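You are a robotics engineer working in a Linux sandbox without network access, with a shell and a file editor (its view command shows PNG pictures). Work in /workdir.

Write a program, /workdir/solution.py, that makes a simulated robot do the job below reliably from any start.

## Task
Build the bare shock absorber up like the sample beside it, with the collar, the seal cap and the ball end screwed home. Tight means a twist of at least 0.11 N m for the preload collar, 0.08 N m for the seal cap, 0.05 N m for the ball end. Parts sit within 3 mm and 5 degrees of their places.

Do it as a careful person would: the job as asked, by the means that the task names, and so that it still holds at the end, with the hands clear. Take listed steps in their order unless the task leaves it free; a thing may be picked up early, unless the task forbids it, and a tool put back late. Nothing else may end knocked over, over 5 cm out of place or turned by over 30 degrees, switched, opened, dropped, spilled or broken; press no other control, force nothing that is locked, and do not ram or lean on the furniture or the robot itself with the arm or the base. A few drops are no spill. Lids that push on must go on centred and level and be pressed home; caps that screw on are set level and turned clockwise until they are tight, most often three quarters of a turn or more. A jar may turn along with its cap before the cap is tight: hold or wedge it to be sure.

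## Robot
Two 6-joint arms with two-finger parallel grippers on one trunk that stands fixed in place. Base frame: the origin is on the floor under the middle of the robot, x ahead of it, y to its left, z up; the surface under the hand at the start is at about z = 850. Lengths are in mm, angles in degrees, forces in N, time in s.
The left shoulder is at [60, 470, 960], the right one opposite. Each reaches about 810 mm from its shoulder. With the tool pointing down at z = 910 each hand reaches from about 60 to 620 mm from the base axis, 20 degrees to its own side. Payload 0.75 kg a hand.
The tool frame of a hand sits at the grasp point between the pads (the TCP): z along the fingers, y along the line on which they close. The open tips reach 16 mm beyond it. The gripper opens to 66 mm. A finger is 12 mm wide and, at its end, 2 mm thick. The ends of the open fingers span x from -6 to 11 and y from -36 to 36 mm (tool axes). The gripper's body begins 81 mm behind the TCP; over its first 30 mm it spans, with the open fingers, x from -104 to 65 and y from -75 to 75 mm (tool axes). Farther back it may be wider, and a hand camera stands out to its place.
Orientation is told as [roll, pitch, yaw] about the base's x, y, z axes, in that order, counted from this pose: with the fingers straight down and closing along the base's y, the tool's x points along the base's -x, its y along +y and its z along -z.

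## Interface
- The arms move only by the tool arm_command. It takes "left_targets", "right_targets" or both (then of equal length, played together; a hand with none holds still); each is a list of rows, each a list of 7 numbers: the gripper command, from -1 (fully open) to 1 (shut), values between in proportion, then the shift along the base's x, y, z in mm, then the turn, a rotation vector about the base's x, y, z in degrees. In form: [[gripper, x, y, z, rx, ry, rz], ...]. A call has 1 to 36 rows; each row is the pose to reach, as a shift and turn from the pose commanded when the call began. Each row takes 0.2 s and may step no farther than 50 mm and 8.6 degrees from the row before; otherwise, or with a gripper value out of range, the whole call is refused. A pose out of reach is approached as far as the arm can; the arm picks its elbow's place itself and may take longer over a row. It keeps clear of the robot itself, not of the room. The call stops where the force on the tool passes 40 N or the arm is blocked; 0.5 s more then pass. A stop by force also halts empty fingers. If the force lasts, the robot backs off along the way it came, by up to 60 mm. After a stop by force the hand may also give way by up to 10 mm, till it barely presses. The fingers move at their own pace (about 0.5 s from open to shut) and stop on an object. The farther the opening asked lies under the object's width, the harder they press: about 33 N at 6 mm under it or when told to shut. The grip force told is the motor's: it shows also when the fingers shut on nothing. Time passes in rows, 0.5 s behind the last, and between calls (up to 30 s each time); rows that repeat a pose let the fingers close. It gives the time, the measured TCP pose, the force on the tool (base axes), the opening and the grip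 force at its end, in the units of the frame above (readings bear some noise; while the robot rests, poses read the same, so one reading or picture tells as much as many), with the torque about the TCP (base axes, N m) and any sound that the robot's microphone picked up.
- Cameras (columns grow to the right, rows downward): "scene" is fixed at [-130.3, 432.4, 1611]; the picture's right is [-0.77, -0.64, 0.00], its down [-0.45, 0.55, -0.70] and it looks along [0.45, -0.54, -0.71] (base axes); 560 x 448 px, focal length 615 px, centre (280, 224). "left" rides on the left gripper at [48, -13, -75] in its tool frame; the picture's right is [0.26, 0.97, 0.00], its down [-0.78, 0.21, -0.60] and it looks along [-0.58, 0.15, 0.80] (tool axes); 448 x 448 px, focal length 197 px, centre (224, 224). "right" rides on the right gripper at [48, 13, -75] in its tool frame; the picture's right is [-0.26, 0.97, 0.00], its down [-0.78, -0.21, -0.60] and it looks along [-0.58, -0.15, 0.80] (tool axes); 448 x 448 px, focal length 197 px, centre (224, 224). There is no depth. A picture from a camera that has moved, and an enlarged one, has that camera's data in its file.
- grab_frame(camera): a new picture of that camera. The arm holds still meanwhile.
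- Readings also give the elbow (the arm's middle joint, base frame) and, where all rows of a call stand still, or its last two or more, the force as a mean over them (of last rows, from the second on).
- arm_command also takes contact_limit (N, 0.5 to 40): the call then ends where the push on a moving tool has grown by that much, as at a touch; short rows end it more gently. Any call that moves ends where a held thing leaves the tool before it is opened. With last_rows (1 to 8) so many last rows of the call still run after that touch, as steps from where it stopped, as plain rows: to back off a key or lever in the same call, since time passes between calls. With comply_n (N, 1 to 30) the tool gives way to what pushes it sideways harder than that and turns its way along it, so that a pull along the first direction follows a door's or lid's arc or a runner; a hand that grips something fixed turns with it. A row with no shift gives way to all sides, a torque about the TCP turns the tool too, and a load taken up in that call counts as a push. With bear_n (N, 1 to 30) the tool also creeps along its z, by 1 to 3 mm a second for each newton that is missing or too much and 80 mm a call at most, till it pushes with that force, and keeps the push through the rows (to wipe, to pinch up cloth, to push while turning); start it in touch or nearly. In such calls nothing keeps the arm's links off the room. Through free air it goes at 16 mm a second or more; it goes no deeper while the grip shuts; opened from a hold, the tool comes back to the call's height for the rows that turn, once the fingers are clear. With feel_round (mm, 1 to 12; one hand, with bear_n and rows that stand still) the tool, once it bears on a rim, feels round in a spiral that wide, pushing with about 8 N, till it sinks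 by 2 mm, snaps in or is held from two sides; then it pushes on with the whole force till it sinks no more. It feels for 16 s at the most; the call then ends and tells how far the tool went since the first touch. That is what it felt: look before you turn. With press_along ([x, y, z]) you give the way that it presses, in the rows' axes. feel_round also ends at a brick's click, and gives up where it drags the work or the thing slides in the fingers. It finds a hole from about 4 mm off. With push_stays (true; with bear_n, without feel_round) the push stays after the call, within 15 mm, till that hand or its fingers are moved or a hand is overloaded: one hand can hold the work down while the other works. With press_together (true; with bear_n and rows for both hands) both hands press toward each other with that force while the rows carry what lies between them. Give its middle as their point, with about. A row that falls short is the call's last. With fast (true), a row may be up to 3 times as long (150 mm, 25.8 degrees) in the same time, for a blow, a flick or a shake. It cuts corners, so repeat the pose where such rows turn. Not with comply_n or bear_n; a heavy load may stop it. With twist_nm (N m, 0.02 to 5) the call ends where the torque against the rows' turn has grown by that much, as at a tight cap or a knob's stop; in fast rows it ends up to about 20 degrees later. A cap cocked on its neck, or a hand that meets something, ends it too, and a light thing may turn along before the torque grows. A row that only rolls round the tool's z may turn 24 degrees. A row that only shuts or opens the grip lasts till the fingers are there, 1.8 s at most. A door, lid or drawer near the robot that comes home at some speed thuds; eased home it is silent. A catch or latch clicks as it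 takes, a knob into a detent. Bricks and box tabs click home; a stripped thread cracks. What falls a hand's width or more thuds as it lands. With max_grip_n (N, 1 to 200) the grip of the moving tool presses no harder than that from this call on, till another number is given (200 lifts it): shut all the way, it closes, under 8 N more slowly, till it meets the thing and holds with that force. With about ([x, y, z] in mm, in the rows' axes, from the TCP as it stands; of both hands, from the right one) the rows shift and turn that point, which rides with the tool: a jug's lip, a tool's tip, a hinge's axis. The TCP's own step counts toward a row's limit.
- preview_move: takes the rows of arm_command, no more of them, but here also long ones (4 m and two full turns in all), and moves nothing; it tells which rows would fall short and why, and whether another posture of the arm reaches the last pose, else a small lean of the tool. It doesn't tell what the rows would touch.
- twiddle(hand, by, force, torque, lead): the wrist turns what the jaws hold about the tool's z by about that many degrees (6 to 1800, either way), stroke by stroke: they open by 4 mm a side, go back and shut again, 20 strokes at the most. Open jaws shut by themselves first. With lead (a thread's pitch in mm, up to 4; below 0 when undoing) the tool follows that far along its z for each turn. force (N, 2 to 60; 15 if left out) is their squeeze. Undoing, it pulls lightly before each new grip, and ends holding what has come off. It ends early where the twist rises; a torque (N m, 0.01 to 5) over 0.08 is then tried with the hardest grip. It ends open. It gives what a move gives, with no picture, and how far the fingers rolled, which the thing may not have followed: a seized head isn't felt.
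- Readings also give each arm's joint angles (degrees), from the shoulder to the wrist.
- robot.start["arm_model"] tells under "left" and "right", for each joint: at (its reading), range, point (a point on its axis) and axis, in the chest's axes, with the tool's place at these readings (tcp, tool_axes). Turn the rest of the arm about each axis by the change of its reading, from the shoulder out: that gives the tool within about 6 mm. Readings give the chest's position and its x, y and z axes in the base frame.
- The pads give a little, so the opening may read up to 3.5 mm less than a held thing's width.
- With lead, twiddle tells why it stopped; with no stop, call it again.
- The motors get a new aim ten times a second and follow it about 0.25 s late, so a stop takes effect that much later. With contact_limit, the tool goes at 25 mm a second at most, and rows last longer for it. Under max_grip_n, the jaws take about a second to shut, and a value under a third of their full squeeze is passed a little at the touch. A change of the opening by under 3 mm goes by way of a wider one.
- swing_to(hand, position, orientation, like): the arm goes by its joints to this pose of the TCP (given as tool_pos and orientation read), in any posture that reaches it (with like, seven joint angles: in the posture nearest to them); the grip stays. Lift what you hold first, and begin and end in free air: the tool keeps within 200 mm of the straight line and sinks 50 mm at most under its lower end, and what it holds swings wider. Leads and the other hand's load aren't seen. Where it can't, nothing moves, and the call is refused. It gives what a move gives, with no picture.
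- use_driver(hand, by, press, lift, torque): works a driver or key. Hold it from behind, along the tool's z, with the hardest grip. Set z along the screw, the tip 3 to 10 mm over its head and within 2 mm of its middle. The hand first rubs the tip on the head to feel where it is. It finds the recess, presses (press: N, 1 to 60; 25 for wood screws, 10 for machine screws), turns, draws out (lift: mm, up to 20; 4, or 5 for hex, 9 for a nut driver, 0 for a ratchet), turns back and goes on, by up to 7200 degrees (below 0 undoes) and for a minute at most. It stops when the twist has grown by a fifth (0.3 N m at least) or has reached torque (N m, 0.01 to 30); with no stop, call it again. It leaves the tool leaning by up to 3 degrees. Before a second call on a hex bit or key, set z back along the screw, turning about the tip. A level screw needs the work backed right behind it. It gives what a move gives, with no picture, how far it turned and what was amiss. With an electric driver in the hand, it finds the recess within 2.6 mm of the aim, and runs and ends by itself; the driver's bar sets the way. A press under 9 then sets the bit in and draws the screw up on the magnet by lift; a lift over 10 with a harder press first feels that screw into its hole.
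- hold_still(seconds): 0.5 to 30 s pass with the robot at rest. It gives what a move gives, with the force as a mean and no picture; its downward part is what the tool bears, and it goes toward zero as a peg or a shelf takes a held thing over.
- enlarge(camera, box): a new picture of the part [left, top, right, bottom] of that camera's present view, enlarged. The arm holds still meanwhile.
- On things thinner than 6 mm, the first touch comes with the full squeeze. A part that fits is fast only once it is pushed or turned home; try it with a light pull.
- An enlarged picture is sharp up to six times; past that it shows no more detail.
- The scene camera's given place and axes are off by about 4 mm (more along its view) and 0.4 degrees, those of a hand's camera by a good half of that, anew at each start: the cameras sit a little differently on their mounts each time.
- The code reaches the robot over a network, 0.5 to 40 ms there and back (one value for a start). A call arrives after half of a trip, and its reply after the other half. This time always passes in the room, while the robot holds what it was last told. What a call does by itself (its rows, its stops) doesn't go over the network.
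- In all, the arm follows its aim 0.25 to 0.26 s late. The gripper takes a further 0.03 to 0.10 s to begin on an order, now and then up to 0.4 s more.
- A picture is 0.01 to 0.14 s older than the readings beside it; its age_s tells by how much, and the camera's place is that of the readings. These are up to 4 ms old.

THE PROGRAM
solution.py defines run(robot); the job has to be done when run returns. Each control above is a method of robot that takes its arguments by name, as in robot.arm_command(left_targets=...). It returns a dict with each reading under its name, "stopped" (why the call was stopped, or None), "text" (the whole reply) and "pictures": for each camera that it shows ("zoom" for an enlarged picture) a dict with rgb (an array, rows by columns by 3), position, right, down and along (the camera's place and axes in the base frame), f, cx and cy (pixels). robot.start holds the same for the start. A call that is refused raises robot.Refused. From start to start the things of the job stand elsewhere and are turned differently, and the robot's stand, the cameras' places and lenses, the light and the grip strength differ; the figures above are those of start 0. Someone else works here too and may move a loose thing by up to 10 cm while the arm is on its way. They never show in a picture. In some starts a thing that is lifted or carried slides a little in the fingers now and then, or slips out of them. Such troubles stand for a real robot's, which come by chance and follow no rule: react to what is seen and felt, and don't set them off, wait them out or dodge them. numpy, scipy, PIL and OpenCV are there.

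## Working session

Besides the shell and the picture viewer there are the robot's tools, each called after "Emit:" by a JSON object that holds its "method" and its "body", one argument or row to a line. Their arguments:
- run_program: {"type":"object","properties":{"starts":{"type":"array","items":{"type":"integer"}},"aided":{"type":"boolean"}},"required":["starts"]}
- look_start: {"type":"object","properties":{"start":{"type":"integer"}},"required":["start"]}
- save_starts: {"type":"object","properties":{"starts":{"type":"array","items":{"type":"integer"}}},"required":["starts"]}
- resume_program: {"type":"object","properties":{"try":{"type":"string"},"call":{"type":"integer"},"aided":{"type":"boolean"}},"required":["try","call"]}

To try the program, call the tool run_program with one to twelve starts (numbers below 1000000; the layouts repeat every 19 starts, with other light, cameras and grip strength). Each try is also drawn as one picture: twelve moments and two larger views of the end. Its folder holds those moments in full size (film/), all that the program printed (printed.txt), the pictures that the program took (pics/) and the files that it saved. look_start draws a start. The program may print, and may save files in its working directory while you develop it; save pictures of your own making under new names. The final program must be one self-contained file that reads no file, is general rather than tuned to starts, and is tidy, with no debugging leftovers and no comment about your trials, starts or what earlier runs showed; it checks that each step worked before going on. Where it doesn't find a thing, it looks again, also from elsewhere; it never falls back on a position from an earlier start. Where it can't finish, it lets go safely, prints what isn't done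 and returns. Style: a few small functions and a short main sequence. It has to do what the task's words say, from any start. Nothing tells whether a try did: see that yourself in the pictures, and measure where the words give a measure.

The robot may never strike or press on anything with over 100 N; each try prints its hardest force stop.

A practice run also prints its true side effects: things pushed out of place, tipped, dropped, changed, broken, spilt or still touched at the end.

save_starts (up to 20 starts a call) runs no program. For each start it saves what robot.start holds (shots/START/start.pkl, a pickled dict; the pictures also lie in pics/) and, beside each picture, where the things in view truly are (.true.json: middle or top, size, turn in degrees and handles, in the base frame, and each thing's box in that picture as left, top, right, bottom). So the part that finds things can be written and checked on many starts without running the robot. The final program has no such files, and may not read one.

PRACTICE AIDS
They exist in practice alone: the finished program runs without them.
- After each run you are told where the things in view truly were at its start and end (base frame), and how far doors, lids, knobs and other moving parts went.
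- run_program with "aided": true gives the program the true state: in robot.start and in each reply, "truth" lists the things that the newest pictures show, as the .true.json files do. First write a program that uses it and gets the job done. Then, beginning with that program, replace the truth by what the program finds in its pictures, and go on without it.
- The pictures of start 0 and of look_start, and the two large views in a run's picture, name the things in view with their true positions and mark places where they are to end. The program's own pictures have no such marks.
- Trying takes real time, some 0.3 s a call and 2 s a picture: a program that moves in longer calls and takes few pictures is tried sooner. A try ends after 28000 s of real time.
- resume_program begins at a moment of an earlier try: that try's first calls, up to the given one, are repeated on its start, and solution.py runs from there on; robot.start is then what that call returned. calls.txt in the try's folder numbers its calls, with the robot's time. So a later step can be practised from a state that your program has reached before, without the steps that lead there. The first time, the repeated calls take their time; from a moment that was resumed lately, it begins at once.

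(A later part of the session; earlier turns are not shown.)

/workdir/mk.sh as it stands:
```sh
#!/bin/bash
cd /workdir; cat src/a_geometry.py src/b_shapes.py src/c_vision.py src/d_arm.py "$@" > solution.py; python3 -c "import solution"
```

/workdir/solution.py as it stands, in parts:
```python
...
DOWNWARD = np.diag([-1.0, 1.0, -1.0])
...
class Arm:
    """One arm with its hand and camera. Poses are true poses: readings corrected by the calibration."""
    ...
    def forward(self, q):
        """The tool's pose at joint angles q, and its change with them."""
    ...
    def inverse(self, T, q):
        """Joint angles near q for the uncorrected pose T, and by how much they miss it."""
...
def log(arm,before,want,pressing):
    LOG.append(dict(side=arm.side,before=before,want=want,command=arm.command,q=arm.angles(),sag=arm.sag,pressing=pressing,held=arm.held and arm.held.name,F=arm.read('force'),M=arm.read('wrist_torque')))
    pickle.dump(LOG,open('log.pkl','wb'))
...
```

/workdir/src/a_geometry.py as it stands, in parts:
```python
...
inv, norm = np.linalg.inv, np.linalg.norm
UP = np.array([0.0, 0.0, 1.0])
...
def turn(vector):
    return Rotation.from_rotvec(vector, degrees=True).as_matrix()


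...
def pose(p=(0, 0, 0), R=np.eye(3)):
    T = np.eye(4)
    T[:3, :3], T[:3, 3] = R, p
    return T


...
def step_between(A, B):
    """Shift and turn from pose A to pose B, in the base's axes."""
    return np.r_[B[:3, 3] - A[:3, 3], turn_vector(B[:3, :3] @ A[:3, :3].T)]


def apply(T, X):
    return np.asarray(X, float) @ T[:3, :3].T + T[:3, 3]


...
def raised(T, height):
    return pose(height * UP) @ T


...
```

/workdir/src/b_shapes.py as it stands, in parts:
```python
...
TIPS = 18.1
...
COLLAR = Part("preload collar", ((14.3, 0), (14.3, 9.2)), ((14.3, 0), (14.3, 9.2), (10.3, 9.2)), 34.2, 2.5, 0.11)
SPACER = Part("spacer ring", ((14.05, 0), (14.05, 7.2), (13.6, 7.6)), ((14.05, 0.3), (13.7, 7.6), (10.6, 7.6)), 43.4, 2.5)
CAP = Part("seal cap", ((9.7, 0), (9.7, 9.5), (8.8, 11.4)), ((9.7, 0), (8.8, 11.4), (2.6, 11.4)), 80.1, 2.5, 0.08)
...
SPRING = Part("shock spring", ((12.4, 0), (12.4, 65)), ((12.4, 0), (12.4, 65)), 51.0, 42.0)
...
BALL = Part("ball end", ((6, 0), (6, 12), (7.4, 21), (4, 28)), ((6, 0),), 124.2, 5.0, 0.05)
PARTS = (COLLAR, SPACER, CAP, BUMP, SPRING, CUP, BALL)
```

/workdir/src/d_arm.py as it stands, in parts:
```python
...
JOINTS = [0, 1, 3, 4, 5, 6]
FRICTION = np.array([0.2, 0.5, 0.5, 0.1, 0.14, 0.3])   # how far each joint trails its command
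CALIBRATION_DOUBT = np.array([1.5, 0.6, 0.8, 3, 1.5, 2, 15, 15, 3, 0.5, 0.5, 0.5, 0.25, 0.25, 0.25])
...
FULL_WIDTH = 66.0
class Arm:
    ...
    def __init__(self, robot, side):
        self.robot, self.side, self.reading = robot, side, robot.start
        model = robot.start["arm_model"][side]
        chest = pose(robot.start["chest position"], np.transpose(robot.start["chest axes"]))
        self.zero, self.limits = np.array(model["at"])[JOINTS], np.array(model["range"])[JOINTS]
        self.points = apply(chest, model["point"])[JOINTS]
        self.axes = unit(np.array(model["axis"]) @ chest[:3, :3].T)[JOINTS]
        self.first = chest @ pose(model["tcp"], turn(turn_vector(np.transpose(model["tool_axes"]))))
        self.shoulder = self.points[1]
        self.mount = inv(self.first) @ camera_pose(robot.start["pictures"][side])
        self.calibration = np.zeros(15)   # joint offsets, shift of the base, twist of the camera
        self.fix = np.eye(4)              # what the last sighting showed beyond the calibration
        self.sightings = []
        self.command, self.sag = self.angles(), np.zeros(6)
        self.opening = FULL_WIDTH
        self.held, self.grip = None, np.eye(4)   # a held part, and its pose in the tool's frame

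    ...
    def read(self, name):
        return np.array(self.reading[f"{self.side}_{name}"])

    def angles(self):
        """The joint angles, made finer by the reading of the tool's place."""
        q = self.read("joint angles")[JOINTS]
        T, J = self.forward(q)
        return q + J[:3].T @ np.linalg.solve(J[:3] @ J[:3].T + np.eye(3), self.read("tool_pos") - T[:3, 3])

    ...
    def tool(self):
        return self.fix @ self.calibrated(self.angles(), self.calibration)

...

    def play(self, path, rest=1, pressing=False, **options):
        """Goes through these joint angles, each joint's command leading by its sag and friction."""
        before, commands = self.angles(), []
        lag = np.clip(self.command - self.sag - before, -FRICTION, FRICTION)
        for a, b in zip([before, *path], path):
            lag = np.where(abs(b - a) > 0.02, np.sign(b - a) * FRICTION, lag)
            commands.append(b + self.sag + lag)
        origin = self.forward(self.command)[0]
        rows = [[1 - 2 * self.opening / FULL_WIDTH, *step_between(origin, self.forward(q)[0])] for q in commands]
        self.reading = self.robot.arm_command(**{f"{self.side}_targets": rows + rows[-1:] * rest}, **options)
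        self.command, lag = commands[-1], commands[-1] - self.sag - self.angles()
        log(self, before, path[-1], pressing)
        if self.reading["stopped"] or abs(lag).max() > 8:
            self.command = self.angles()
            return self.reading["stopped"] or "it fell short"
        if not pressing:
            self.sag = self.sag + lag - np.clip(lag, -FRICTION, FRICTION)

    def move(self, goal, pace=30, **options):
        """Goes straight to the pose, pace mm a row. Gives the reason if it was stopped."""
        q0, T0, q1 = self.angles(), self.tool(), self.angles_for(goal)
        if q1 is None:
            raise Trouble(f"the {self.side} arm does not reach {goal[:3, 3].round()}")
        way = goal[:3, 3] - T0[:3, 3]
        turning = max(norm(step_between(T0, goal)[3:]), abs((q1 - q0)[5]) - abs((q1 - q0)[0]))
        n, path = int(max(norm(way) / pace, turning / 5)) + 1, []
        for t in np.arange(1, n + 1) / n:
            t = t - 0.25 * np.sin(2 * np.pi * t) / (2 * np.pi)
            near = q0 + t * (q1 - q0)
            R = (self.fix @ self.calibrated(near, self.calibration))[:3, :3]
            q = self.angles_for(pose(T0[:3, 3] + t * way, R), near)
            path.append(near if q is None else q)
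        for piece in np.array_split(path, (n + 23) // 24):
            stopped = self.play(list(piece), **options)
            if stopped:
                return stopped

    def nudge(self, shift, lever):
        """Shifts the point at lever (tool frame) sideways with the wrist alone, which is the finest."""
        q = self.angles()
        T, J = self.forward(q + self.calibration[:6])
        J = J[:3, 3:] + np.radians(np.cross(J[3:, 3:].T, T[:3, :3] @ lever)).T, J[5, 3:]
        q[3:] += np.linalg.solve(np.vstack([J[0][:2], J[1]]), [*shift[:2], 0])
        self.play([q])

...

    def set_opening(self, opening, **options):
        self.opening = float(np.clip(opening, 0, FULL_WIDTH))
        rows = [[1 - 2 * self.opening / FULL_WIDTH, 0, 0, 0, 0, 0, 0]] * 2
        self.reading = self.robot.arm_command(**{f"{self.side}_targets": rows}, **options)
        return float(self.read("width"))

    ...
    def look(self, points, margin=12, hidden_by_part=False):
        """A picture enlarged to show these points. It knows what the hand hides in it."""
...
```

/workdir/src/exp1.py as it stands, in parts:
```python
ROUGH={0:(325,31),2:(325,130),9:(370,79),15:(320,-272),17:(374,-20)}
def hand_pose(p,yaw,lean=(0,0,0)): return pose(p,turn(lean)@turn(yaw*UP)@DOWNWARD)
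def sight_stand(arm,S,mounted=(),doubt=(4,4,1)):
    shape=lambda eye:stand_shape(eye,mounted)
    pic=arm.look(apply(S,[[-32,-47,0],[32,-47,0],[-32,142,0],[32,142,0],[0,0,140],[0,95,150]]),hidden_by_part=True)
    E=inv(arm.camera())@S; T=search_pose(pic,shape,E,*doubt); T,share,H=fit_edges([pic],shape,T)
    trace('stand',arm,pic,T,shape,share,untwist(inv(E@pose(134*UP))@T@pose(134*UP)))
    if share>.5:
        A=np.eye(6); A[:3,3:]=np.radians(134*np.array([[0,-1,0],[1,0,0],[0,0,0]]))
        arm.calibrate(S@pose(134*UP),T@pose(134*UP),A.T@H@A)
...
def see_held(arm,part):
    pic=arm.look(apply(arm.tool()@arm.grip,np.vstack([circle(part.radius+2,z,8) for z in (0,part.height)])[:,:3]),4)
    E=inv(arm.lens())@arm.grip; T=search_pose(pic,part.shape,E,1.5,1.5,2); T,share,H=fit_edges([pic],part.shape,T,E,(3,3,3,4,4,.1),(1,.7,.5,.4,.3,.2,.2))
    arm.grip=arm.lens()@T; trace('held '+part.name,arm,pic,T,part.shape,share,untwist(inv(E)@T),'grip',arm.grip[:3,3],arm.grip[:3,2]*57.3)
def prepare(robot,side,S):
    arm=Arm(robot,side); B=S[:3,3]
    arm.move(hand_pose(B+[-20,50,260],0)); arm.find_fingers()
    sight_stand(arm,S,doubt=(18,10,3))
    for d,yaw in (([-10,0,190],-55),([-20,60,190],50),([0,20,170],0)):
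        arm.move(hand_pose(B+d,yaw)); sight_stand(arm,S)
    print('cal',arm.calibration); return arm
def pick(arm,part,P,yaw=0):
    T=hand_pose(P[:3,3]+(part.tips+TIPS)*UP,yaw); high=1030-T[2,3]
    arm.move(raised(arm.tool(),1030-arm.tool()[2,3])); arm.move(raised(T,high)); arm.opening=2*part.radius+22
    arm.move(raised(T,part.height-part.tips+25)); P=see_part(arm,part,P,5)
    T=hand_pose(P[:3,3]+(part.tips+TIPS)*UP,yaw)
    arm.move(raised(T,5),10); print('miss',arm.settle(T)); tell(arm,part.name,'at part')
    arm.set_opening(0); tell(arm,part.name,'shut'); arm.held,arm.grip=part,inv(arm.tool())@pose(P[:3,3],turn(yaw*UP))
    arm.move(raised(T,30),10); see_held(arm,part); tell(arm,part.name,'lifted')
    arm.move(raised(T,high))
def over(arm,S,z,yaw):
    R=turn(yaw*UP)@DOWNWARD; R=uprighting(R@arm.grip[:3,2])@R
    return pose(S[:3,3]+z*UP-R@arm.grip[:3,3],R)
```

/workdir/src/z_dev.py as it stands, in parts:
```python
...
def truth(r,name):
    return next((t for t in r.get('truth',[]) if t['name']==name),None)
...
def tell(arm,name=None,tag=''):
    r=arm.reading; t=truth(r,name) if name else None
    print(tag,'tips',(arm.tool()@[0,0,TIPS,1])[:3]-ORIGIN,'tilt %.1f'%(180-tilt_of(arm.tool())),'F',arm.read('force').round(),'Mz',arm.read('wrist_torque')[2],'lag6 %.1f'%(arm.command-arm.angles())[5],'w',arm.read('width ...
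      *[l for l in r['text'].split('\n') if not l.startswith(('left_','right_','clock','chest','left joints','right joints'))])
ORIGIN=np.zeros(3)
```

Emit:
{"method": "run_program", "body": {
  "starts": [9],
  "aided": true
}}

```text
start 9: the program ran to its end; ended at 167 s after 125 calls; force stops 0; side effects: none; picture: runs/010_start9/film.png
truly, at the start (base frame, mm): bump stop middle [397.0, 284.0, 855.0], turned -76.0 degrees; spacer ring middle [484.0, 315.0, 854.0], turned 92.0 degrees; shock spring middle [283.0, 75.0, 882.0], turned 12.0 degrees; spring cup middle [349.0, 255.0, 856.0], turned 106.0 degrees; preload collar middle [475.0, 200.0, 854.0], turned -85.0 degrees; seal cap middle [438.0, 96.0, 856.0], turned -163.0 degrees; ball end middle [296.0, 145.0, 864.0], turned 4.0 degrees; transmitter power switch middle [607.0, 317.0, 1042.0], slid to 0.0 (shut 0.0, open 8.0); steering wheel middle [566.0, 256.0, 1002.0], turned to 0.0 degrees (shut 0.0, open 35.0); steering trim knob middle [607.0, 268.0, 1043.0], turned to -0.0 degrees (shut -90.0, open 90.0); throttle trigger middle [610.0, 309.0, 951.0], turned to -0.0 degrees (shut 0.0, open 24.0); radio transmitter middle [610.0, 282.0, 966.0], turned -90.0 degrees; charging lead plug middle [565.0, 577.0, 853.0], turned 0.0 degrees; red charging lead middle [623.0, 485.0, 853.0]; black charging lead middle [626.0, 492.0, 854.0]; yellow-ringed spare front wheel middle [560.0, 150.0, 867.0], turned -90.0 degrees
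truly, at the end (base frame, mm): bump stop middle [397.0, 284.0, 855.0], turned -76.0 degrees; spacer ring middle [484.0, 315.0, 854.0], turned 92.0 degrees; shock spring middle [283.0, 75.0, 882.0], turned 12.0 degrees; spring cup middle [349.0, 255.0, 856.0], turned 106.0 degrees; preload collar middle [375.0, 80.0, 889.0], turned -42.0 degrees; seal cap middle [438.0, 96.0, 856.0], turned -163.0 degrees; yellow-ringed spare front wheel middle [560.0, 150.0, 867.0], turned -90.0 degrees; steering wheel middle [566.0, 256.0, 1002.0], turned to 0.0 degrees (shut 0.0, open 35.0); truer arbor middle [633.0, -20.0, 920.0], turned to -0.0 degrees (shut 0.0, open 360.0); truing lever middle [626.0, 3.0, 1005.0], turned to -0.0 degrees (shut 0.0, open 28.0); tyre truer middle [650.0, -20.0, 910.0], turned -90.0 degrees; radio transmitter middle [610.0, 282.0, 966.0], turned -90.0 degrees; steering trim knob middle [607.0, 268.0, 1043.0], turned to -0.0 degrees (shut -90.0, open 90.0); throttle trigger middle [610.0, 309.0, 951.0], turned to -0.0 degrees (shut 0.0, open 24.0); transmitter power switch middle [607.0, 317.0, 1042.0], slid to 0.0 (shut 0.0, open 8.0); white-ringed spare front wheel middle [750.0, 160.0, 867.0], turned -90.0 degrees
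truly, parts that move: transmitter power switch slides from 0 (shut) to 8 (open) mm: 0 at the start, 0 to 0 on the way, 0 at the end; steering wheel turns from 0 (shut) to 35 (open) degrees: 0 at the start, 0 to 0 on the way, 0 at the end; steering trim knob turns from -90 (shut) to 90 (open) degrees: -0 at the start, -0 to -0 on the way, -0 at the end; throttle trigger turns from 0 (shut) to 24 (open) degrees: -0 at the start, -0 to -0 on the way, -0 at the end; truing lever turns from 0 (shut) to 28 (open) degrees: -0 at the start, -0 to -0 on the way, -0 at the end; truer arbor turns from 0 (shut) to 360 (open) degrees: -0 at the start, -0 to -0 on the way, -0 at the end; truer switch slides from 0 (shut) to 12 (open) mm: 0 at the start, 0 to 0 on the way, 0 at the end
29 -0.16 24.09] [  1.47   0.14 -57.28]
lifted tips [ 99.74 118.66  34.44] tilt 0.2 F [ 1.  0. -5.] Mz -0.07 lag6 0.6 w 27.9 23.2 ([475.0, 199.0, 882.0], -85.0, 0)
[7] t=44 stand l share 0.84 [-0.15 -0.06  0.48 -0.02 -0.01  0.03]
[8] t=44 held preload collar l share 0.46 [-0.09  0.01  0.82  1.   -0.59  0.  ] grip [-0.17 -0.15 23.27] [  2.05  -0.87 -57.26]
[-0.14 -0.01 -2.43]
low tips [-0.55  0.02 45.81] tilt 2.2 F [-2. -1.  1.] Mz -0.07 lag6 -0.3 w 27.9 23.1 ([375.0, 80.0, 893.0], -15.0, 3)
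open tips [-0.46 -0.01 43.72] tilt 2.2 F [ 1. -2.  3.] Mz 0.01 lag6 -0.3 w 37.8 0.1 ([375.0, 80.0, 892.0], -15.0, 0)
shut tips [ 0.34 -0.22 40.54] tilt 0.3 F [-0. -0. -1.] Mz 0.07 lag6 -0.9 w 28.0 8.6 ([375.0, 80.0, 892.0], -15.0, 0)
turned tips [-0.33 -0.36 40.3 ] tilt 2.0 F [-5.  3.  0.] Mz 0.07 lag6 0.0 w 27.9 9.6 ([375.0, 80.0, 891.0], 123.0, 0)
shut tips [ 0.17 -0.85 41.86] tilt 0.0 F [-1.  0. -1.] Mz -0.06 lag6 -0.2 w 28.1 8.7 ([375.0, 80.0, 891.0], 123.0, 0)
turned tips [-1.73 -0.56 41.38] tilt 2.0 F [-7.  4. -1.] Mz 0.14 lag6 -0.2 w 27.7 9.1 ([375.0, 80.0, 890.0], -89.0, 0)
shut tips [ 0.09 -0.66 40.2 ] tilt 0.3 F [-4.  6.  1.] Mz -0.07 lag6 -0.6 w 28.3 9.0 ([375.0, 80.0, 890.0], -89.0, 0)
turned tips [-1.22 -0.51 38.72] tilt 1.9 F [-6.  8.  1.] Mz 0.18 lag6 -0.2 w 27.7 8.7 ([375.0, 80.0, 890.0], 62.0, 0)
shut tips [ 0.34 -0.17 40.56] tilt 0.4 F [-3.  5. -0.] Mz 0.07 lag6 -0.9 w 28.3 8.6 ([375.0, 80.0, 890.0], 62.0, 0)
turned tips [-1.25 -0.5  39.7 ] tilt 2.3 F [-5.  6.  0.] Mz 0.19 lag6 -0.4 w 27.7 8.6 ([375.0, 80.0, 889.0], -149.0, 0)
shut tips [ 1.01  0.44 40.6 ] tilt 0.2 F [-1. -1.  1.] Mz 0.04 lag6 -0.5 w 28.1 8.5 ([375.0, 80.0, 889.0], -148.0, 0)
turned tips [-0.98 -0.34 39.57] tilt 2.1 F [-6.  5.  0.] Mz 0.12 lag6 -0.1 w 27.7 8.7 ([375.0, 80.0, 889.0], 1.0, 0)
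shut tips [ 0.4  -0.34 39.69] tilt 0.3 F [ 5. -7.  0.] Mz 0.04 lag6 -0.8 w 28.3 8.9 ([375.0, 80.0, 889.0], 1.0, 0)
turned tips [ 6.42 -0.08 45.05] tilt 1.9 F [ 2. -3.  0.] Mz 0.17 lag6 -0.4 w 18.9 7.1 ([375.0, 80.0, 889.0], -42.0, 0)
shut tips [ 0.69 -0.07 39.48] tilt 0.4 F [ 3. -7. -0.] Mz 0.13 lag6 -0.9 w 28.0 13.6 ([375.0, 80.0, 889.0], -42.0, 0)
turned tips [ 1.47 -0.58 39.66] tilt 1.1 F [ 5. -7. -0.] Mz 0.2 lag6 -1.3 w 28.1 13.2 ([375.0, 80.0, 889.0], -42.0, 0)
shut tips [-0.01 -0.3  40.87] tilt 0.2 F [ 1. -2. -1.] Mz 0.02 lag6 -0.8 w 27.6 23.7 ([375.0, 80.0, 889.0], -42.0, 0)
turned tips [ 1.22 -0.61 40.41] tilt 0.3 F [ 6. -7.  0.] Mz 0.24 lag6 -1.2 w 27.9 22.9 ([375.0, 80.0, 889.0], -42.0, 0)
```

```bash
cd /workdir; tail -n +14 runs/010_start9/printed.txt | head -8
```

```text
[8] t=44 held preload collar l share 0.46 [-0.09  0.01  0.82  1.   -0.59  0.  ] grip [-0.17 -0.15 23.27] [  2.05  -0.87 -57.26]
[-0.14 -0.01 -2.43]
low tips [-0.55  0.02 45.81] tilt 2.2 F [-2. -1.  1.] Mz -0.07 lag6 -0.3 w 27.9 23.1 ([375.0, 80.0, 893.0], -15.0, 3)
open tips [-0.46 -0.01 43.72] tilt 2.2 F [ 1. -2.  3.] Mz 0.01 lag6 -0.3 w 37.8 0.1 ([375.0, 80.0, 892.0], -15.0, 0)
shut tips [ 0.34 -0.22 40.54] tilt 0.3 F [-0. -0. -1.] Mz 0.07 lag6 -0.9 w 28.0 8.6 ([375.0, 80.0, 892.0], -15.0, 0)
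turned tips [-0.33 -0.36 40.3 ] tilt 2.0 F [-5.  3.  0.] Mz 0.07 lag6 0.0 w 27.9 9.6 ([375.0, 80.0, 891.0], 123.0, 0)
shut tips [ 0.17 -0.85 41.86] tilt 0.0 F [-1.  0. -1.] Mz -0.06 lag6 -0.2 w 28.1 8.7 ([375.0, 80.0, 891.0], 123.0, 0)
turned tips [-1.73 -0.56 41.38] tilt 2.0 F [-7.  4. -1.] Mz 0.14 lag6 -0.2 w 27.7 9.1 ([375.0, 80.0, 890.0], -89.0, 0)
```

```bash
cd /workdir; cat > dev/sag.py <<'E'
import sys,pickle,glob; sys.path.insert(0,'/workdir')
from solution import *
class R: pass
for s in range(19):
    st=pickle.load(open(f'shots/{s}/start.pkl','rb')); print(s,st['left_orientation'],st['right_orientation'],st['left_tool_pos'],st['right_tool_pos'],st['left_joint angles'][0],st['right_joint angles'][0])
r=R(); r.start=pickle.load(open('shots/9/start.pkl','rb')); arm=Arm(r,'left')
L=pickle.load(open('runs/010_start9/log.pkl','rb'))
T0=arm.forward(arm.command)[0]
D=T0[:3,:3].T@DOWNWARD
for l in L[:45]:
    T=arm.forward(l['command'])[0]; T[:3,:3]=T[:3,:3]@D
    c=arm.inverse(T,l['command'])[0]
    print((l['command']-l['q']).round(2),(c-l['q']).round(2),np.sign((l['q']-l['before']).round(1)).astype(int),l['q'].round())
E
python3 dev/sag.py
```

```text
0 [0.9, 0.7, -0.2] [-1.1, 0.7, 0.3] [312.4, 166.5, 1119.8] [271.3, -99.7, 1119.6] 50.2 60.3
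1 [0.7, 0.9, -0.1] [-1.0, 0.6, 0.4] [326.0, 263.3, 1120.6] [285.7, -41.4, 1118.4] 37.8 62.2
2 [0.9, 0.7, -0.2] [-1.1, 0.7, 0.2] [295.4, 195.8, 1120.5] [271.4, -100.4, 1119.5] 49.4 60.2
3 [0.8, 0.8, -0.1] [-1.0, 0.6, 0.4] [284.3, 212.0, 1120.7] [275.1, -87.7, 1119.2] 49.0 60.6
4 [0.9, 0.6, -0.1] [-1.0, 0.6, 0.3] [305.7, 179.5, 1153.8] [280.9, -68.7, 1119.0] 49.8 61.1
5 [1.0, 0.6, -0.1] [-1.1, 0.6, 0.3] [259.3, 130.2, 1119.9] [273.2, -95.5, 1119.0] 59.6 60.4
6 [0.8, 0.8, -0.2] [-1.1, 0.6, 0.3] [302.4, 184.4, 1120.0] [283.2, -57.7, 1118.9] 49.6 61.6
7 [0.0, 0.8, 0.1] [-0.6, 0.7, 0.1] [300.3, 469.8, 1156.3] [325.7, -301.1, 1173.8] 0.1 32.5
8 [0.9, 0.7, -0.1] [-1.1, 0.6, 0.4] [306.1, 179.0, 1120.3] [278.9, -77.8, 1118.8] 49.8 60.8
9 [0.2, 1.0, 0.0] [0.1, 0.8, -0.2] [359.8, 421.3, 1121.3] [300.4, -469.8, 1156.3] 9.3 0.0
10 [1.1, 0.6, -0.1] [-1.1, 0.6, 0.3] [258.7, 131.8, 1120.0] [282.7, -60.2, 1118.8] 59.6 61.5
11 [1.0, 0.6, -0.1] [-1.1, 0.6, 0.2] [258.6, 132.6, 1120.1] [268.5, -107.4, 1119.4] 59.5 60.1
12 [1.0, 0.7, -0.3] [-1.1, 0.6, 0.3] [267.8, 109.8, 1119.2] [277.1, -80.9, 1118.6] 60.0 60.8
13 [0.6, 0.9, 0.0] [0.0, 1.0, -0.4] [339.6, 298.9, 1121.1] [299.9, -470.2, 1155.8] 31.5 -0.1
14 [1.1, 0.6, -0.2] [-0.9, 0.7, 0.3] [270.8, 102.6, 1119.3] [313.1, -165.4, 1119.8] 60.1 50.3
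15 [0.1, 1.1, 0.1] [-0.1, 1.0, 0.0] [396.3, 469.6, 1115.4] [332.0, -471.9, 1121.7] 0.1 -0.3
16 [1.2, 0.7, -0.3] [-0.7, 0.8, 0.2] [285.8, 47.3, 1118.4] [329.8, -258.5, 1120.9] 61.9 38.1
17 [1.0, 0.6, -0.3] [-0.8, 0.7, 0.2] [284.6, 53.6, 1118.8] [292.3, -199.8, 1142.6] 61.6 49.3
18 [0.9, 0.8, -0.2] [-1.1, 0.6, 0.2] [300.4, 187.6, 1120.3] [283.2, -59.3, 1119.0] 49.5 61.5
[-0.14  0.24 -1.02  0.76  0.22  0.38] [ 0.13 -0.59  0.28  0.13 -1.13  0.5 ] [ 1  1 -1 -1  1  1] [ 50.  21.  52.  -1. 107.  50.]
[-0.2   0.19 -1.17 -0.06  0.52 -0.29] [-0.33 -0.79  0.48  0.25 -1.14 -0.39] [ 0  1  1  1 -1 -1] [50. 29. 53.  4. 99. -2.]
[-0.65 -1.79  1.06  0.88 -0.89 -0.07] [-0.17 -1.86  1.11 -0.17 -1.01  0.38] [-1 -1  1 -1 -1  1] [ 46.  18.  71.   4.  94. 100.]
[-0.05  0.29 -1.16  0.79  0.21 -0.61] [ 0.2  -0.44 -0.02  0.18 -1.08 -0.4 ] [ 1  1 -1  1 -1 -1] [47. 25. 62.  5. 94. 51.]
[-0.08  0.29 -1.18  0.78  0.36 -0.61] [ 0.17 -0.46 -0.01  0.16 -0.95 -0.42] [ 0  1 -1  0  1  0] [47. 25. 60.  5. 95. 51.]
[-0.06  0.16 -1.12 -0.68  0.33 -0.19] [-0.39 -0.49  0.04  0.15 -0.79 -0.4 ] [-1  1 -1  1  1 -1] [ 30.  31.  52.   6. 100. -37.]
[ 0.25  0.46 -0.64 -0.84  0.32  0.52] [-0.07 -0.01  0.2   0.01 -0.69 -0.  ] [ 1  1  1 -1 -1 -1] [ 30.  32.  73.   5.  76. -37.]
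[ 0.57  0.68 -1.01 -0.82  0.62  0.82] [ 0.25  0.22 -0.18  0.04 -0.4   0.23] [ 1  1  1 -1 -1  1] [ 31.  33.  77.   5.  71. -36.]
[ 0.56  0.47 -1.43 -0.53  0.03  0.71] [ 0.24  0.01 -0.58  0.34 -1.01  0.12] [ 1  1 -1 -1  1  1] [ 31.  34.  77.   5.  71. -35.]
[ 0.56 -0.56 -1.49 -0.61  0.23  0.11] [ 0.24 -1.02 -0.64  0.28 -0.8  -0.5 ] [ 0  0 -1  1 -1  0] [ 31.  34.  77.   5.  71. -35.]
[ 0.57 -0.79 -1.4  -0.81  0.33  0.11] [ 0.25 -1.24 -0.56  0.07 -0.69 -0.5 ] [ 0  0 -1  0  1 -1] [ 31.  34.  77.   5.  71. -36.]
[ 0.58 -0.87 -0.99 -0.88  0.71  0.1 ] [ 0.26 -1.32 -0.17 -0.01 -0.3  -0.5 ] [ 0 -1  1  0 -1  0] [ 31.  34.  77.   5.  71. -36.]
[ 0.5  -0.95 -1.64 -0.66  0.53  0.29] [ 0.17 -1.41 -0.8   0.22 -0.49 -0.3 ] [ 1  0 -1 -1  1 -1] [ 31.  34.  77.   4.  71. -36.]
[ 0.12 -1.   -1.29 -0.63  0.25  0.89] [-0.2  -1.47 -0.43  0.25 -0.8   0.3 ] [ 0  0 -1  1  0  0] [ 31.  34.  77.   5.  71. -36.]
[ 0.14 -1.01 -1.22 -0.94  0.21  0.94] [-0.18 -1.48 -0.38 -0.07 -0.83  0.35] [ 0  0 -1  0  1  0] [ 31.  34.  76.   5.  72. -36.]
[ 0.14 -0.99 -1.17 -0.8   0.01  0.76] [-0.18 -1.45 -0.32  0.07 -1.03  0.17] [ 0  0 -1 -1  0  1] [ 31.  34.  76.   4.  72. -35.]
[ 0.14 -0.93 -1.18 -0.69  0.31  0.28] [-0.19 -1.39 -0.34  0.19 -0.72 -0.31] [ 0 -1  0  1 -1  0] [ 31.  34.  76.   4.  71. -35.]
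[ 0.11 -0.88 -1.2  -0.67  0.19  0.37] [-0.21 -1.34 -0.36  0.2  -0.84 -0.22] [ 0 -1  0  0  1 -1] [ 31.  34.  76.   5.  72. -36.]
[ 0.15 -0.89 -1.15 -0.89  0.45  0.39] [-0.17 -1.35 -0.3  -0.01 -0.58 -0.21] [ 0  0 -1  0 -1  0] [ 31.  34.  76.   4.  71. -36.]
[ 0.13 -0.91 -1.14 -0.53  0.66  0.26] [-0.19 -1.37 -0.3   0.34 -0.36 -0.33] [ 0  0  0 -1  1  0] [ 31.  34.  76.   4.  72. -36.]
[ 0.12 -1.2  -1.2  -0.48  0.26  0.55] [-0.2  -1.69 -0.33  0.37 -0.78  0.03] [ 0 -1 -1  1  1  1] [ 31.  32.  74.   5.  76. -35.]
[ 0.18 -0.14 -0.56 -0.64  0.12 -0.06] [-0.15 -0.8   0.59  0.18 -1.01 -0.26] [-1 -1 -1  1  1  0] [ 31.  30.  52.   5. 100. -35.]
[-0.04  0.01 -0.76  0.67  0.14 -0.04] [ 0.21 -0.84  0.64  0.02 -1.26  0.08] [ 1  1 -1 -1  1  1] [ 49.  31.  50.   5. 100.  53.]
[-0.7  -1.25 -0.34  0.99  0.2  -0.67] [-0.45 -1.98  0.82  0.37 -1.11 -0.45] [-1 -1  1  1 -1 -1] [48. 31. 61.  7. 91. 52.]
[-0.44 -0.23 -0.16  0.63  0.07 -0.45] [-0.2  -0.92  0.94  0.03 -1.23 -0.19] [-1  0  1  1 -1 -1] [47. 31. 65.  7. 87. 51.]
[-0.06 -0.08 -0.41  0.76  0.27 -0.27] [ 0.19 -0.76  0.67  0.15 -1.01  0.  ] [ 0 -1  1 -1 -1  1] [48. 31. 65.  7. 86. 51.]
[ 0.14  0.06 -0.96  0.65  0.11 -0.57] [ 0.39 -0.64  0.15  0.04 -1.19 -0.31] [ 0  0 -1  1  1 -1] [48. 31. 65.  7. 87. 51.]
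[0.22 0.11 0.05 0.48 0.03 0.03] [ 0.47 -0.57  1.13 -0.13 -1.25  0.3 ] [ 1  1  0  0 -1  0] [48. 31. 65.  7. 86. 51.]
[ 0.07  0.16 -0.38  0.71  0.25 -0.07] [ 0.32 -0.52  0.7   0.1  -1.02  0.21] [ 1  0  1 -1 -1  1] [48. 31. 66.  7. 86. 51.]
[-0.31  0.13 -1.19  0.65  0.31 -0.67] [-0.06 -0.57 -0.09  0.05 -0.99 -0.4 ] [ 0  1 -1  1  1  0] [48. 31. 65.  7. 86. 51.]
[-0.44 -0.89 -0.84  0.55  0.01 -0.47] [-0.2  -1.58  0.27 -0.06 -1.3  -0.2 ] [ 0  0 -1 -1  1 -1] [48. 31. 65.  7. 87. 51.]
[-0.44 -0.88 -0.79  0.74  0.12 -0.14] [-0.19 -1.58  0.31  0.12 -1.18  0.13] [ 0  0  0 -1  1  1] [48. 31. 65.  6. 87. 51.]
[-0.43 -0.88 -0.74  0.67  0.05 -0.7 ] [-0.19 -1.58  0.37  0.06 -1.26 -0.43] [ 0  0 -1  1 -1  0] [48. 31. 65.  7. 87. 51.]
[-0.42 -0.83 -0.79  0.5   0.18 -0.69] [-0.17 -1.53  0.33 -0.11 -1.13 -0.42] [0 0 0 0 1 0] [48. 31. 65.  7. 87. 51.]
[-0.44 -0.83 -0.75  0.58 -0.02 -0.69] [-0.2  -1.53  0.37 -0.03 -1.32 -0.42] [ 0  0  0 -1 -1  0] [48. 31. 65.  6. 87. 51.]
[-0.59  0.2  -0.26  0.86  0.03 -0.51] [-0.34 -0.45  0.78  0.26 -1.25 -0.17] [ 0  1  1  1 -1 -1] [48. 32. 70.  7. 81. 51.]
[-0.68  0.2  -0.27  0.92  0.03 -0.27] [-0.43 -0.43  0.75  0.31 -1.24  0.09] [-1  1  1  1 -1  1] [48. 32. 71.  7. 79. 51.]
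[-0.23 -1.42  0.61  0.62 -1.   -0.06] [ 0.19 -1.59  0.84 -0.43 -1.33  0.62] [ 1 -1  1 -1 -1  1] [49. 33. 71.  5. 78. 92.]
[-0.3  -1.68  0.77  0.96 -1.03 -0.52] [ 0.12 -1.85  0.99 -0.11 -1.35  0.18] [ 1 -1  1 -1 -1  1] [49. 32. 72.  4. 77. 93.]
[-0.69 -1.91  0.81  1.05 -1.08 -0.92] [-0.28 -2.08  1.05 -0.01 -1.41 -0.23] [ 0  0  1  1  0 -1] [49. 32. 72.  5. 77. 93.]
[-0.74 -1.84  0.57  1.16 -0.81 -1.19] [-0.32 -2.01  0.81  0.09 -1.16 -0.49] [ 0 -1  1  0 -1  0] [49. 32. 72.  5. 77. 93.]
[-0.77 -0.8  -0.44  1.27 -0.51 -1.45] [-0.36 -0.99 -0.19  0.21 -0.87 -0.76] [0 0 0 0 0 0] [49. 32. 72.  5. 77. 93.]
[-0.01 -0.44 -0.3   0.97 -0.66 -0.41] [ 0.4  -0.62 -0.06 -0.08 -1.01  0.27] [ 0  0 -1  0  1  1] [48. 32. 72.  5. 77. 92.]
[-0.09 -0.05  0.41  0.96 -0.74 -0.38] [ 0.32 -0.22  0.64 -0.09 -1.08  0.31] [ 1  0  1 -1 -1  1] [49. 32. 72.  5. 77. 92.]
[-0.52 -0.06 -0.55  0.98 -0.51 -0.34] [-0.11 -0.23 -0.31 -0.07 -0.84  0.34] [0 1 0 0 0 0] [49. 32. 72.  5. 77. 92.]
```

```bash
cd /workdir
python3 - <<'E'
s=open('src/d_arm.py').read()
s=s.replace("        self.command, self.sag = self.angles(), np.zeros(6)\n","""        self.command = self.inverse(pose(self.read("tool_pos") + 8 * UP, DOWNWARD), self.angles())[0]
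        self.sag = self.command - self.angles()
""")
s=s.replace("FRICTION = np.array([0.2, 0.5, 0.5, 0.1, 0.14, 0.3])","FRICTION = np.array([0.2, 0.55, 0.55, 0.13, 0.2, 0.3])")
a=s.index('    def nudge('); b=s.index('    def set_opening(')
s=s[:a]+'''    def nudge(self, shift, lever, lift):
        """Shifts the point at lever (tool frame) with the wrist, which is the finest, and to lift it, the elbow."""
        q, free = self.angles(), slice(2 if lift else 3, 6)
        T, J = self.forward(q + self.calibration[:6])
        J[:3] += np.radians(np.cross(J[3:].T, T[:3, :3] @ lever)).T
        rows = [0, 1, 2, 5] if lift else [0, 1, 5]
        q[free] += np.linalg.solve(J[rows, free], np.r_[shift, 0, 0, 0][rows])
        self.play([q])

    def settle(self, goal, within=0.45, height_within=0.8, lever=(0, 0, TIPS)):
        """Comes to rest with the point at lever where it is in the goal."""
        for k in range(10):
            miss = apply(goal, lever) - apply(self.tool(), lever)
            if k < 4 and (norm(miss) > 3 or norm(step_between(self.tool(), goal)[3:]) > 1.3):
                self.move(goal)
            elif norm(miss[:2]) > within or abs(miss[2]) > height_within:
                self.nudge(miss, np.array(lever), abs(miss[2]) > height_within)
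            else:
                break
        trace_settle(k, miss)
        return miss

    def roll(self, by, step=22, **options):
        """Turns the hand about its own axis, anticlockwise from above, and gives the reason if it was stopped."""
        n = int(abs(by) / step) + 1
        return self.send([self.command + [0, 0, 0, 0, 0, by * (k + 1) / n] for k in range(n)], **options)

'''+s[b:]
a=s.index('    def play('); b=s.index('    def move(')
s=s[:a]+'''    def send(self, commands, rest=1, **options):
        """Commands these joint angles in turn. Gives the reason if the arm was stopped."""
        origin = self.forward(self.command)[0]
        rows = [[1 - 2 * self.opening / FULL_WIDTH, *step_between(origin, self.forward(q)[0])] for q in commands]
        self.reading = self.robot.arm_command(**{f"{self.side}_targets": rows + rows[-1:] * rest}, **options)
        stopped = self.reading["stopped"] or (abs(commands[-1] - self.angles()).max() > 9 and "it fell short")
        self.command = self.angles() if stopped else commands[-1]
        return stopped

    def play(self, path, pressing=False, **options):
        """Goes through these joint angles, each joint's command leading by its sag and friction."""
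        before, commands = self.angles(), []
        lag = np.clip(self.command - self.sag - before, -FRICTION, FRICTION)
        for a, b in zip([before, *path], path):
            lag = np.where(abs(b - a) > 0.02, np.sign(b - a) * FRICTION, lag)
            commands.append(b + self.sag + lag)
        stopped = self.send(commands, **options)
        log(self, before, path, pressing)
        if not stopped and not pressing:
            lag = self.command - self.sag - self.angles()
            self.sag = self.sag + lag - np.clip(lag, -FRICTION, FRICTION)
        return stopped

'''+s[b:]
open('src/d_arm.py','w').write(s)
s=open('src/z_dev.py').read()
s=s.replace("ORIGIN=np.zeros(3)","ORIGIN=np.zeros(3)\ndef trace_settle(k,miss): print('  settle',k,miss)")
open('src/z_dev.py','w').write(s)
E
cat > src/run.py <<'E'
def screw(arm,S,part,tips,yaw=40):
    at=hand_pose(S[:3,3]+(tips+TIPS)*UP,yaw); wide=2*part.radius+9
    arm.roll(yaw)
    for k in range(7):
        arm.settle(at,.7,.7); arm.set_opening(0,max_grip_n=14); tell(arm,part.name,'shut')
        stopped=arm.roll(-210,twist_nm=part.tight*1.3); tell(arm,part.name,'turned')
        if stopped:
            arm.set_opening(wide); arm.roll(30); arm.set_opening(0,max_grip_n=200); tell(arm,part.name,'shut')
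            arm.roll(-28,1,twist_nm=part.tight*1.6); tell(arm,part.name,'tightened')
        arm.set_opening(wide,max_grip_n=200)
        if stopped: break
        arm.roll(210)
def run(robot):
    n=9 if truth(robot.start,'shock spring')['centre'][1]>0 else 15
    S=pose([*ROUGH[n],850]); ORIGIN[:]=S[:3,3]; arm=prepare(robot,'left' if n==9 else 'right',S); done=[]
    for part,drop in zip(PARTS,(39,45,84,93,53,115,128)):
        pick(arm,part,pose([*truth(robot.start,part.name)['centre'][:2],850]),-70 if part is COLLAR and n==9 else 0)
        arm.move(raised(over(arm,S,165,0),0)); sight_stand(arm,S,done); see_held(arm,part)
        lever=arm.grip[:3,3]
        arm.move(over(arm,S,140,0),10); arm.settle(over(arm,S,137,0),lever=lever)
        if part in (COLLAR,SPACER,SPRING):
            z=83 if part is not SPRING else 94
            arm.move(over(arm,S,z+3,0),8);arm.settle(over(arm,S,z,0),lever=lever)
        else:
            arm.move(over(arm,S,130,0),2,pressing=True); tell(arm,part.name,'on tip')
        arm.move(over(arm,S,drop,0),4,pressing=True); tell(arm,part.name,'low'); robot.grab_frame(camera=arm.side)
        arm.set_opening(2*part.radius+9); tell(arm,part.name,'open'); arm.held=None
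        if part.tight: screw(arm,S,part,{COLLAR:40.2,CAP:85,BALL:130}[part])
        done.append(part); robot.grab_frame(camera=arm.side)
        T=arm.tool(); arm.move(raised(T,1030-T[2,3]),15); arm.move(hand_pose([*T[:2,3],1030],0))
        arm.move(hand_pose(S[:3,3]+[10,0,180],0)); arm.look(apply(S,[[-20,-20,30],[20,20,30],[-20,-20,150],[20,20,150]]))
E
sed -i 's/high=1030-T\[2,3\]/high=1030+part.tips-T[2,3]/' src/exp1.py
./mk.sh src/z_dev.py src/exp1.py src/run.py
```

```text
(no output)
```

Emit:
{"method": "run_program", "body": {
  "starts": [9,15],
  "aided": true
}}

```text
start 9: the program crashed; ended at 168 s after 117 calls; force stops 1, the hardest at 42 N; side effects: transmitter is still touched; picture: runs/011_start9/film.png
truly, at the start (base frame, mm): bump stop middle [397.0, 284.0, 855.0], turned -76.0 degrees; spacer ring middle [484.0, 315.0, 854.0], turned 92.0 degrees; shock spring middle [283.0, 75.0, 882.0], turned 12.0 degrees; spring cup middle [349.0, 255.0, 856.0], turned 106.0 degrees; preload collar middle [475.0, 200.0, 854.0], turned -85.0 degrees; seal cap middle [438.0, 96.0, 856.0], turned -163.0 degrees; ball end middle [296.0, 145.0, 864.0], turned 4.0 degrees; transmitter power switch middle [607.0, 317.0, 1042.0], slid to 0.0 (shut 0.0, open 8.0); steering wheel middle [566.0, 256.0, 1002.0], turned to 0.0 degrees (shut 0.0, open 35.0); steering trim knob middle [607.0, 268.0, 1043.0], turned to -0.0 degrees (shut -90.0, open 90.0); throttle trigger middle [610.0, 309.0, 951.0], turned to -0.0 degrees (shut 0.0, open 24.0); radio transmitter middle [610.0, 282.0, 966.0], turned -90.0 degrees; charging lead plug middle [565.0, 577.0, 853.0], turned 0.0 degrees; red charging lead middle [623.0, 485.0, 853.0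]; black charging lead middle [626.0, 492.0, 854.0]; yellow-ringed spare front wheel middle [560.0, 150.0, 867.0], turned -90.0 degrees
truly, at the end (base frame, mm): bump stop middle [397.0, 284.0, 855.0], turned -76.0 degrees; spacer ring middle [484.0, 315.0, 854.0], turned 92.0 degrees; shock spring middle [283.0, 75.0, 882.0], turned 12.0 degrees; spring cup middle [349.0, 255.0, 856.0], turned 106.0 degrees; preload collar middle [375.0, 80.0, 889.0], turned 136.0 degrees; seal cap middle [438.0, 96.0, 856.0], turned -163.0 degrees; ball end middle [296.0, 145.0, 864.0], turned 4.0 degrees; throttle trigger middle [615.0, 308.0, 951.0], turned to -0.0 degrees (shut 0.0, open 24.0); steering wheel middle [570.0, 256.0, 1002.0], turned to 0.0 degrees (shut 0.0, open 35.0); radio transmitter middle [615.0, 281.0, 966.0], turned -91.0 degrees; transmitter power switch middle [612.0, 316.0, 1042.0], slid to 0.0 (shut 0.0, open 8.0); steering trim knob middle [611.0, 267.0, 1043.0], turned to 0.0 degrees (shut -90.0, open 90.0); yellow-ringed spare front wheel middle [560.0, 150.0, 867.0], turned -90.0 degrees; red charging lead middle [623.0, 485.0, 853.0]; black charging lead middle [626.0, 492.0, 854.0]; charging lead plug middle [565.0, 577.0, 853.0], turned 0.0 degrees
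truly, parts that move: transmitter power switch slides from 0 (shut) to 8 (open) mm: 0 at the start, 0 to 0 on the way, 0 at the end; steering wheel turns from 0 (shut) to 35 (open) degrees: 0 at the start, 0 to 0 on the way, 0 at the end; steering trim knob turns from -90 (shut) to 90 (open) degrees: -0 at the start, -0 to -0 on the way, 0 at the end; throttle trigger turns from 0 (shut) to 24 (open) degrees: -0 at the start, -0 to -0 on the way, -0 at the end; truing lever turns from 0 (shut) to 28 (open) degrees: -0 at the start, -0 to -0 on the way, -0 at the end; truer arbor turns from 0 (shut) to 360 (open) degrees: -0 at the start, -0 to -0 on the way, -0 at the end; truer switch slides from 0 (shut) to 12 (open) mm: 0 at the start, 0 to 0 on the way, 0 at the end
 [ 0.65 -0.14 40.02] tilt 0.9 F [-1.  1. -0.] Mz -0.08 lag6 0.2 w 27.6 13.3 ([375.0, 80.0, 889.0], 11.0, 0)
turned tips [-0.76 -1.05 39.75] tilt 0.9 F [-0. -0.  2.] Mz 0.14 lag6 -0.8 w 27.4 12.8 ([375.0, 80.0, 889.0], 162.0, 0)
  settle 0 [ 0.11 -0.01  0.13]
shut tips [ 0.32 -0.45 40.19] tilt 0.9 F [-5.  5. -0.] Mz -0.1 lag6 0.3 w 27.4 13.3 ([375.0, 80.0, 889.0], 161.0, 0)
turned tips [-3.13 -1.16 40.28] tilt 0.9 F [ 0. -0.  4.] Mz -0.11 lag6 0.0 w 27.9 13.7 ([375.0, 80.0, 889.0], 138.0, 0) stopped in row 3 (left hand): the torque grew by the amount asked; the commanded pose is now the measured one
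shut tips [ 0.89 -0.26 41.83] tilt 0.8 F [-2.  4.  0.] Mz -0.05 lag6 -1.3 w 27.9 23.5 ([375.0, 80.0, 889.0], 138.0, 0)
tightened tips [-1.66 -1.15 41.61] tilt 0.6 F [-1.  0. -0.] Mz -0.17 lag6 0.0 w 27.2 22.8 ([375.0, 80.0, 889.0], 136.0, 0) stopped in row 23 (left hand): the torque grew by the amount asked; the commanded pose is now the measured one
[9] t=166 table spacer ring l share 0.55 [-4.66 -1.25 -0.4  -0.11 -0.46  0.47]
Traceback (most recent call last):
  File "solution.py", line 587, in run
    pick(arm,part,pose([*truth(robot.start,part.name)['centre'][:2],850]),-70 if part is COLLAR and n==9 else 0)
    ~~~~^^^^^^^^^^^^^^^^^^^^^^^^^^^^^^^^^^^^^^^^^^^^^^^^^^^^^^^^^^^^^^^^^^^^^^^^^^^^^^^^^^^^^^^^^^^^^^^^^^^^^^^^
  File "solution.py", line 564, in pick
    arm.move(raised(T,5),10); print('miss',arm.settle(T)); tell(arm,part.name,'at part')
                                           ~~~~~~~~~~^^^
  File "solution.py", line 442, in settle
    self.move(goal)
    ~~~~~~~~~^^^^^^
  File "solution.py", line 424, in move
    stopped = self.play(list(piece), **options)
  File "solution.py", line 402, in play
    stopped = self.send(commands, **options)
  File "solution.py", line 390, in send
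    self.reading = self.robot.arm_command(**{f"{self.side}_targets": rows + rows[-1:] * rest}, **options)
                   ~~~~~~~~~~~~~~~~~~~~~~^^^^^^^^^^^^^^^^^^^^^^^^^^^^^^^^^^^^^^^^^^^^^^^^^^^^^^^^^^^^^^^^
Refused: row 1 steps farther than a row can; nothing moved

start 15: the program crashed; ended at 215 s after 169 calls; force stops 19, the hardest at 71 N; side effects: none; picture: runs/011_start15/film.png
truly, at the start (base frame, mm): bump stop middle [298.0, -103.0, 855.0], turned 63.0 degrees; spacer ring middle [251.0, -198.0, 854.0], turned 88.0 degrees; shock spring middle [397.0, -178.0, 882.0], turned -12.0 degrees; spring cup middle [390.0, -250.0, 856.0], turned 83.0 degrees; preload collar middle [385.0, -333.0, 854.0], turned 157.0 degrees; seal cap middle [327.0, -352.0, 856.0], turned 68.0 degrees; ball end middle [252.0, -324.0, 864.0], turned -86.0 degrees; pack C connector middle [506.0, 339.0, 879.0], turned to -0.0 degrees (shut 0.0, open 40.0); truing lever middle [576.0, -347.0, 1005.0], turned to -0.0 degrees (shut 0.0, open 28.0); battery pack middle [506.0, 353.0, 869.0], turned -90.0 degrees; truer arbor middle [583.0, -370.0, 920.0], turned to -0.0 degrees (shut 0.0, open 360.0); pack D connector middle [606.0, 339.0, 879.0], turned to -0.0 degrees (shut 0.0, open 40.0); sanding block middle [540.0, -565.0, 865.0], turned 0.0 degrees; battery pack middle [606.0, 353.0, 869.0], turned -90.0 degrees; hex driver middle [439.0, 717.0, 859.0], turned 1.0 degrees; charging lead plug middle [515.0, 227.0, 853.0], turned 0.0 degrees
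truly, at the end (base frame, mm): bump stop middle [298.0, -103.0, 855.0], turned 63.0 degrees; spacer ring middle [325.0, -270.0, 900.0], turned 89.0 degrees; shock spring middle [397.0, -178.0, 882.0], turned -12.0 degrees; spring cup middle [390.0, -250.0, 856.0], turned 83.0 degrees; preload collar middle [325.0, -270.0, 892.0], turned 169.0 degrees; ball end middle [252.0, -324.0, 864.0], turned -86.0 degrees; steering wheel middle [516.0, -94.0, 1002.0], turned to 0.0 degrees (shut 0.0, open 35.0); yellow-ringed spare front wheel middle [510.0, -200.0, 867.0], turned -90.0 degrees; radio transmitter middle [560.0, -68.0, 966.0], turned -90.0 degrees; throttle trigger middle [560.0, -41.0, 951.0], turned to -0.0 degrees (shut 0.0, open 24.0); steering trim knob middle [557.0, -82.0, 1043.0], turned to -0.0 degrees (shut -90.0, open 90.0); pack C connector middle [506.0, 339.0, 879.0], turned to -0.0 degrees (shut 0.0, open 40.0); battery pack middle [506.0, 353.0, 869.0], turned -90.0 degrees; pack D connector middle [606.0, 339.0, 879.0], turned to -0.0 degrees (shut 0.0, open 40.0); battery pack middle [606.0, 353.0, 869.0], turned -90.0 degrees; hex driver middle [439.0, 717.0, 859.0], turned 1.0 degrees
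truly, parts that move: pack C connector turns from 0 (shut) to 40 (open) degrees: -0 at the start, -0 to -0 on the way, -0 at the end; truing lever turns from 0 (shut) to 28 (open) degrees: -0 at the start, -0 to -0 on the way, -0 at the end; truer arbor turns from 0 (shut) to 360 (open) degrees: -0 at the start, -0 to -0 on the way, -0 at the end; pack D connector turns from 0 (shut) to 40 (open) degrees: -0 at the start, -0 to -0 on the way, -0 at the end; steering wheel turns from 0 (shut) to 35 (open) degrees: 0 at the start, 0 to 0 on the way, 0 at the end; steering trim knob turns from -90 (shut) to 90 (open) degrees: -0 at the start, -0 to -0 on the way, -0 at the end; truer switch slides from 0 (shut) to 12 (open) mm: 0 at the start, 0 to 0 on the way, 0 at the end; throttle trigger turns from 0 (shut) to 24 (open) degrees: -0 at the start, -0 to -0 on the way, -0 at the end
78 85.34] tilt 0.9 F [-2. -0.  2.] Mz -0.1 lag6 0.9 w 12.5 11.0 ([336.0, -365.0, 856.0], 82.0, 0) stops so far: 13, the hardest at 71 N
turned tips [ 1.15  0.48 85.41] tilt 2.3 F [-1. -0. -0.] Mz -0.21 lag6 0.0 w 12.6 15.7 ([336.0, -365.0, 856.0], 82.0, 0) right hand out of reach, approached as far as the arm can: row 9 (row 9: joint 6 at its end (1 is at the shoulder); short by 1.0 mm and 16.0 degrees) stops so far: 13, the hardest at 71 N
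shut tips [ 1.89  0.11 85.6 ] tilt 2.5 F [-1. -2. -1.] Mz 0.15 lag6 0.4 w 12.5 31.0 ([336.0, -365.0, 856.0], 82.0, 0) stops so far: 13, the hardest at 71 N
tightened tips [ 1.99  0.11 85.6 ] tilt 2.5 F [ 1. -1.  1.] Mz 0.45 lag6 0.0 w 12.5 31.3 ([336.0, -365.0, 856.0], 82.0, 0) stops so far: 13, the hardest at 71 N stopped in row 4 (right hand): the torque grew by the amount asked; the commanded pose is now the measured one
[17] t=207 table bump stop r share 0.83 [-3.49 -2.32  1.65 -0.08  0.18 -0.24]
Traceback (most recent call last):
  File "solution.py", line 587, in run
    pick(arm,part,pose([*truth(robot.start,part.name)['centre'][:2],850]),-70 if part is COLLAR and n==9 else 0)
    ~~~~^^^^^^^^^^^^^^^^^^^^^^^^^^^^^^^^^^^^^^^^^^^^^^^^^^^^^^^^^^^^^^^^^^^^^^^^^^^^^^^^^^^^^^^^^^^^^^^^^^^^^^^^
  File "solution.py", line 564, in pick
    arm.move(raised(T,5),10); print('miss',arm.settle(T)); tell(arm,part.name,'at part')
                                           ~~~~~~~~~~^^^
  File "solution.py", line 444, in settle
    self.nudge(miss, np.array(lever), abs(miss[2]) > height_within)
    ~~~~~~~~~~^^^^^^^^^^^^^^^^^^^^^^^^^^^^^^^^^^^^^^^^^^^^^^^^^^^^^
  File "solution.py", line 435, in nudge
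    self.play([q])
    ~~~~~~~~~^^^^^
  File "solution.py", line 402, in play
    stopped = self.send(commands, **options)
  File "solution.py", line 390, in send
    self.reading = self.robot.arm_command(**{f"{self.side}_targets": rows + rows[-1:] * rest}, **options)
                   ~~~~~~~~~~~~~~~~~~~~~~^^^^^^^^^^^^^^^^^^^^^^^^^^^^^^^^^^^^^^^^^^^^^^^^^^^^^^^^^^^^^^^^
Refused: row 1 steps farther than a row can; nothing moved
```

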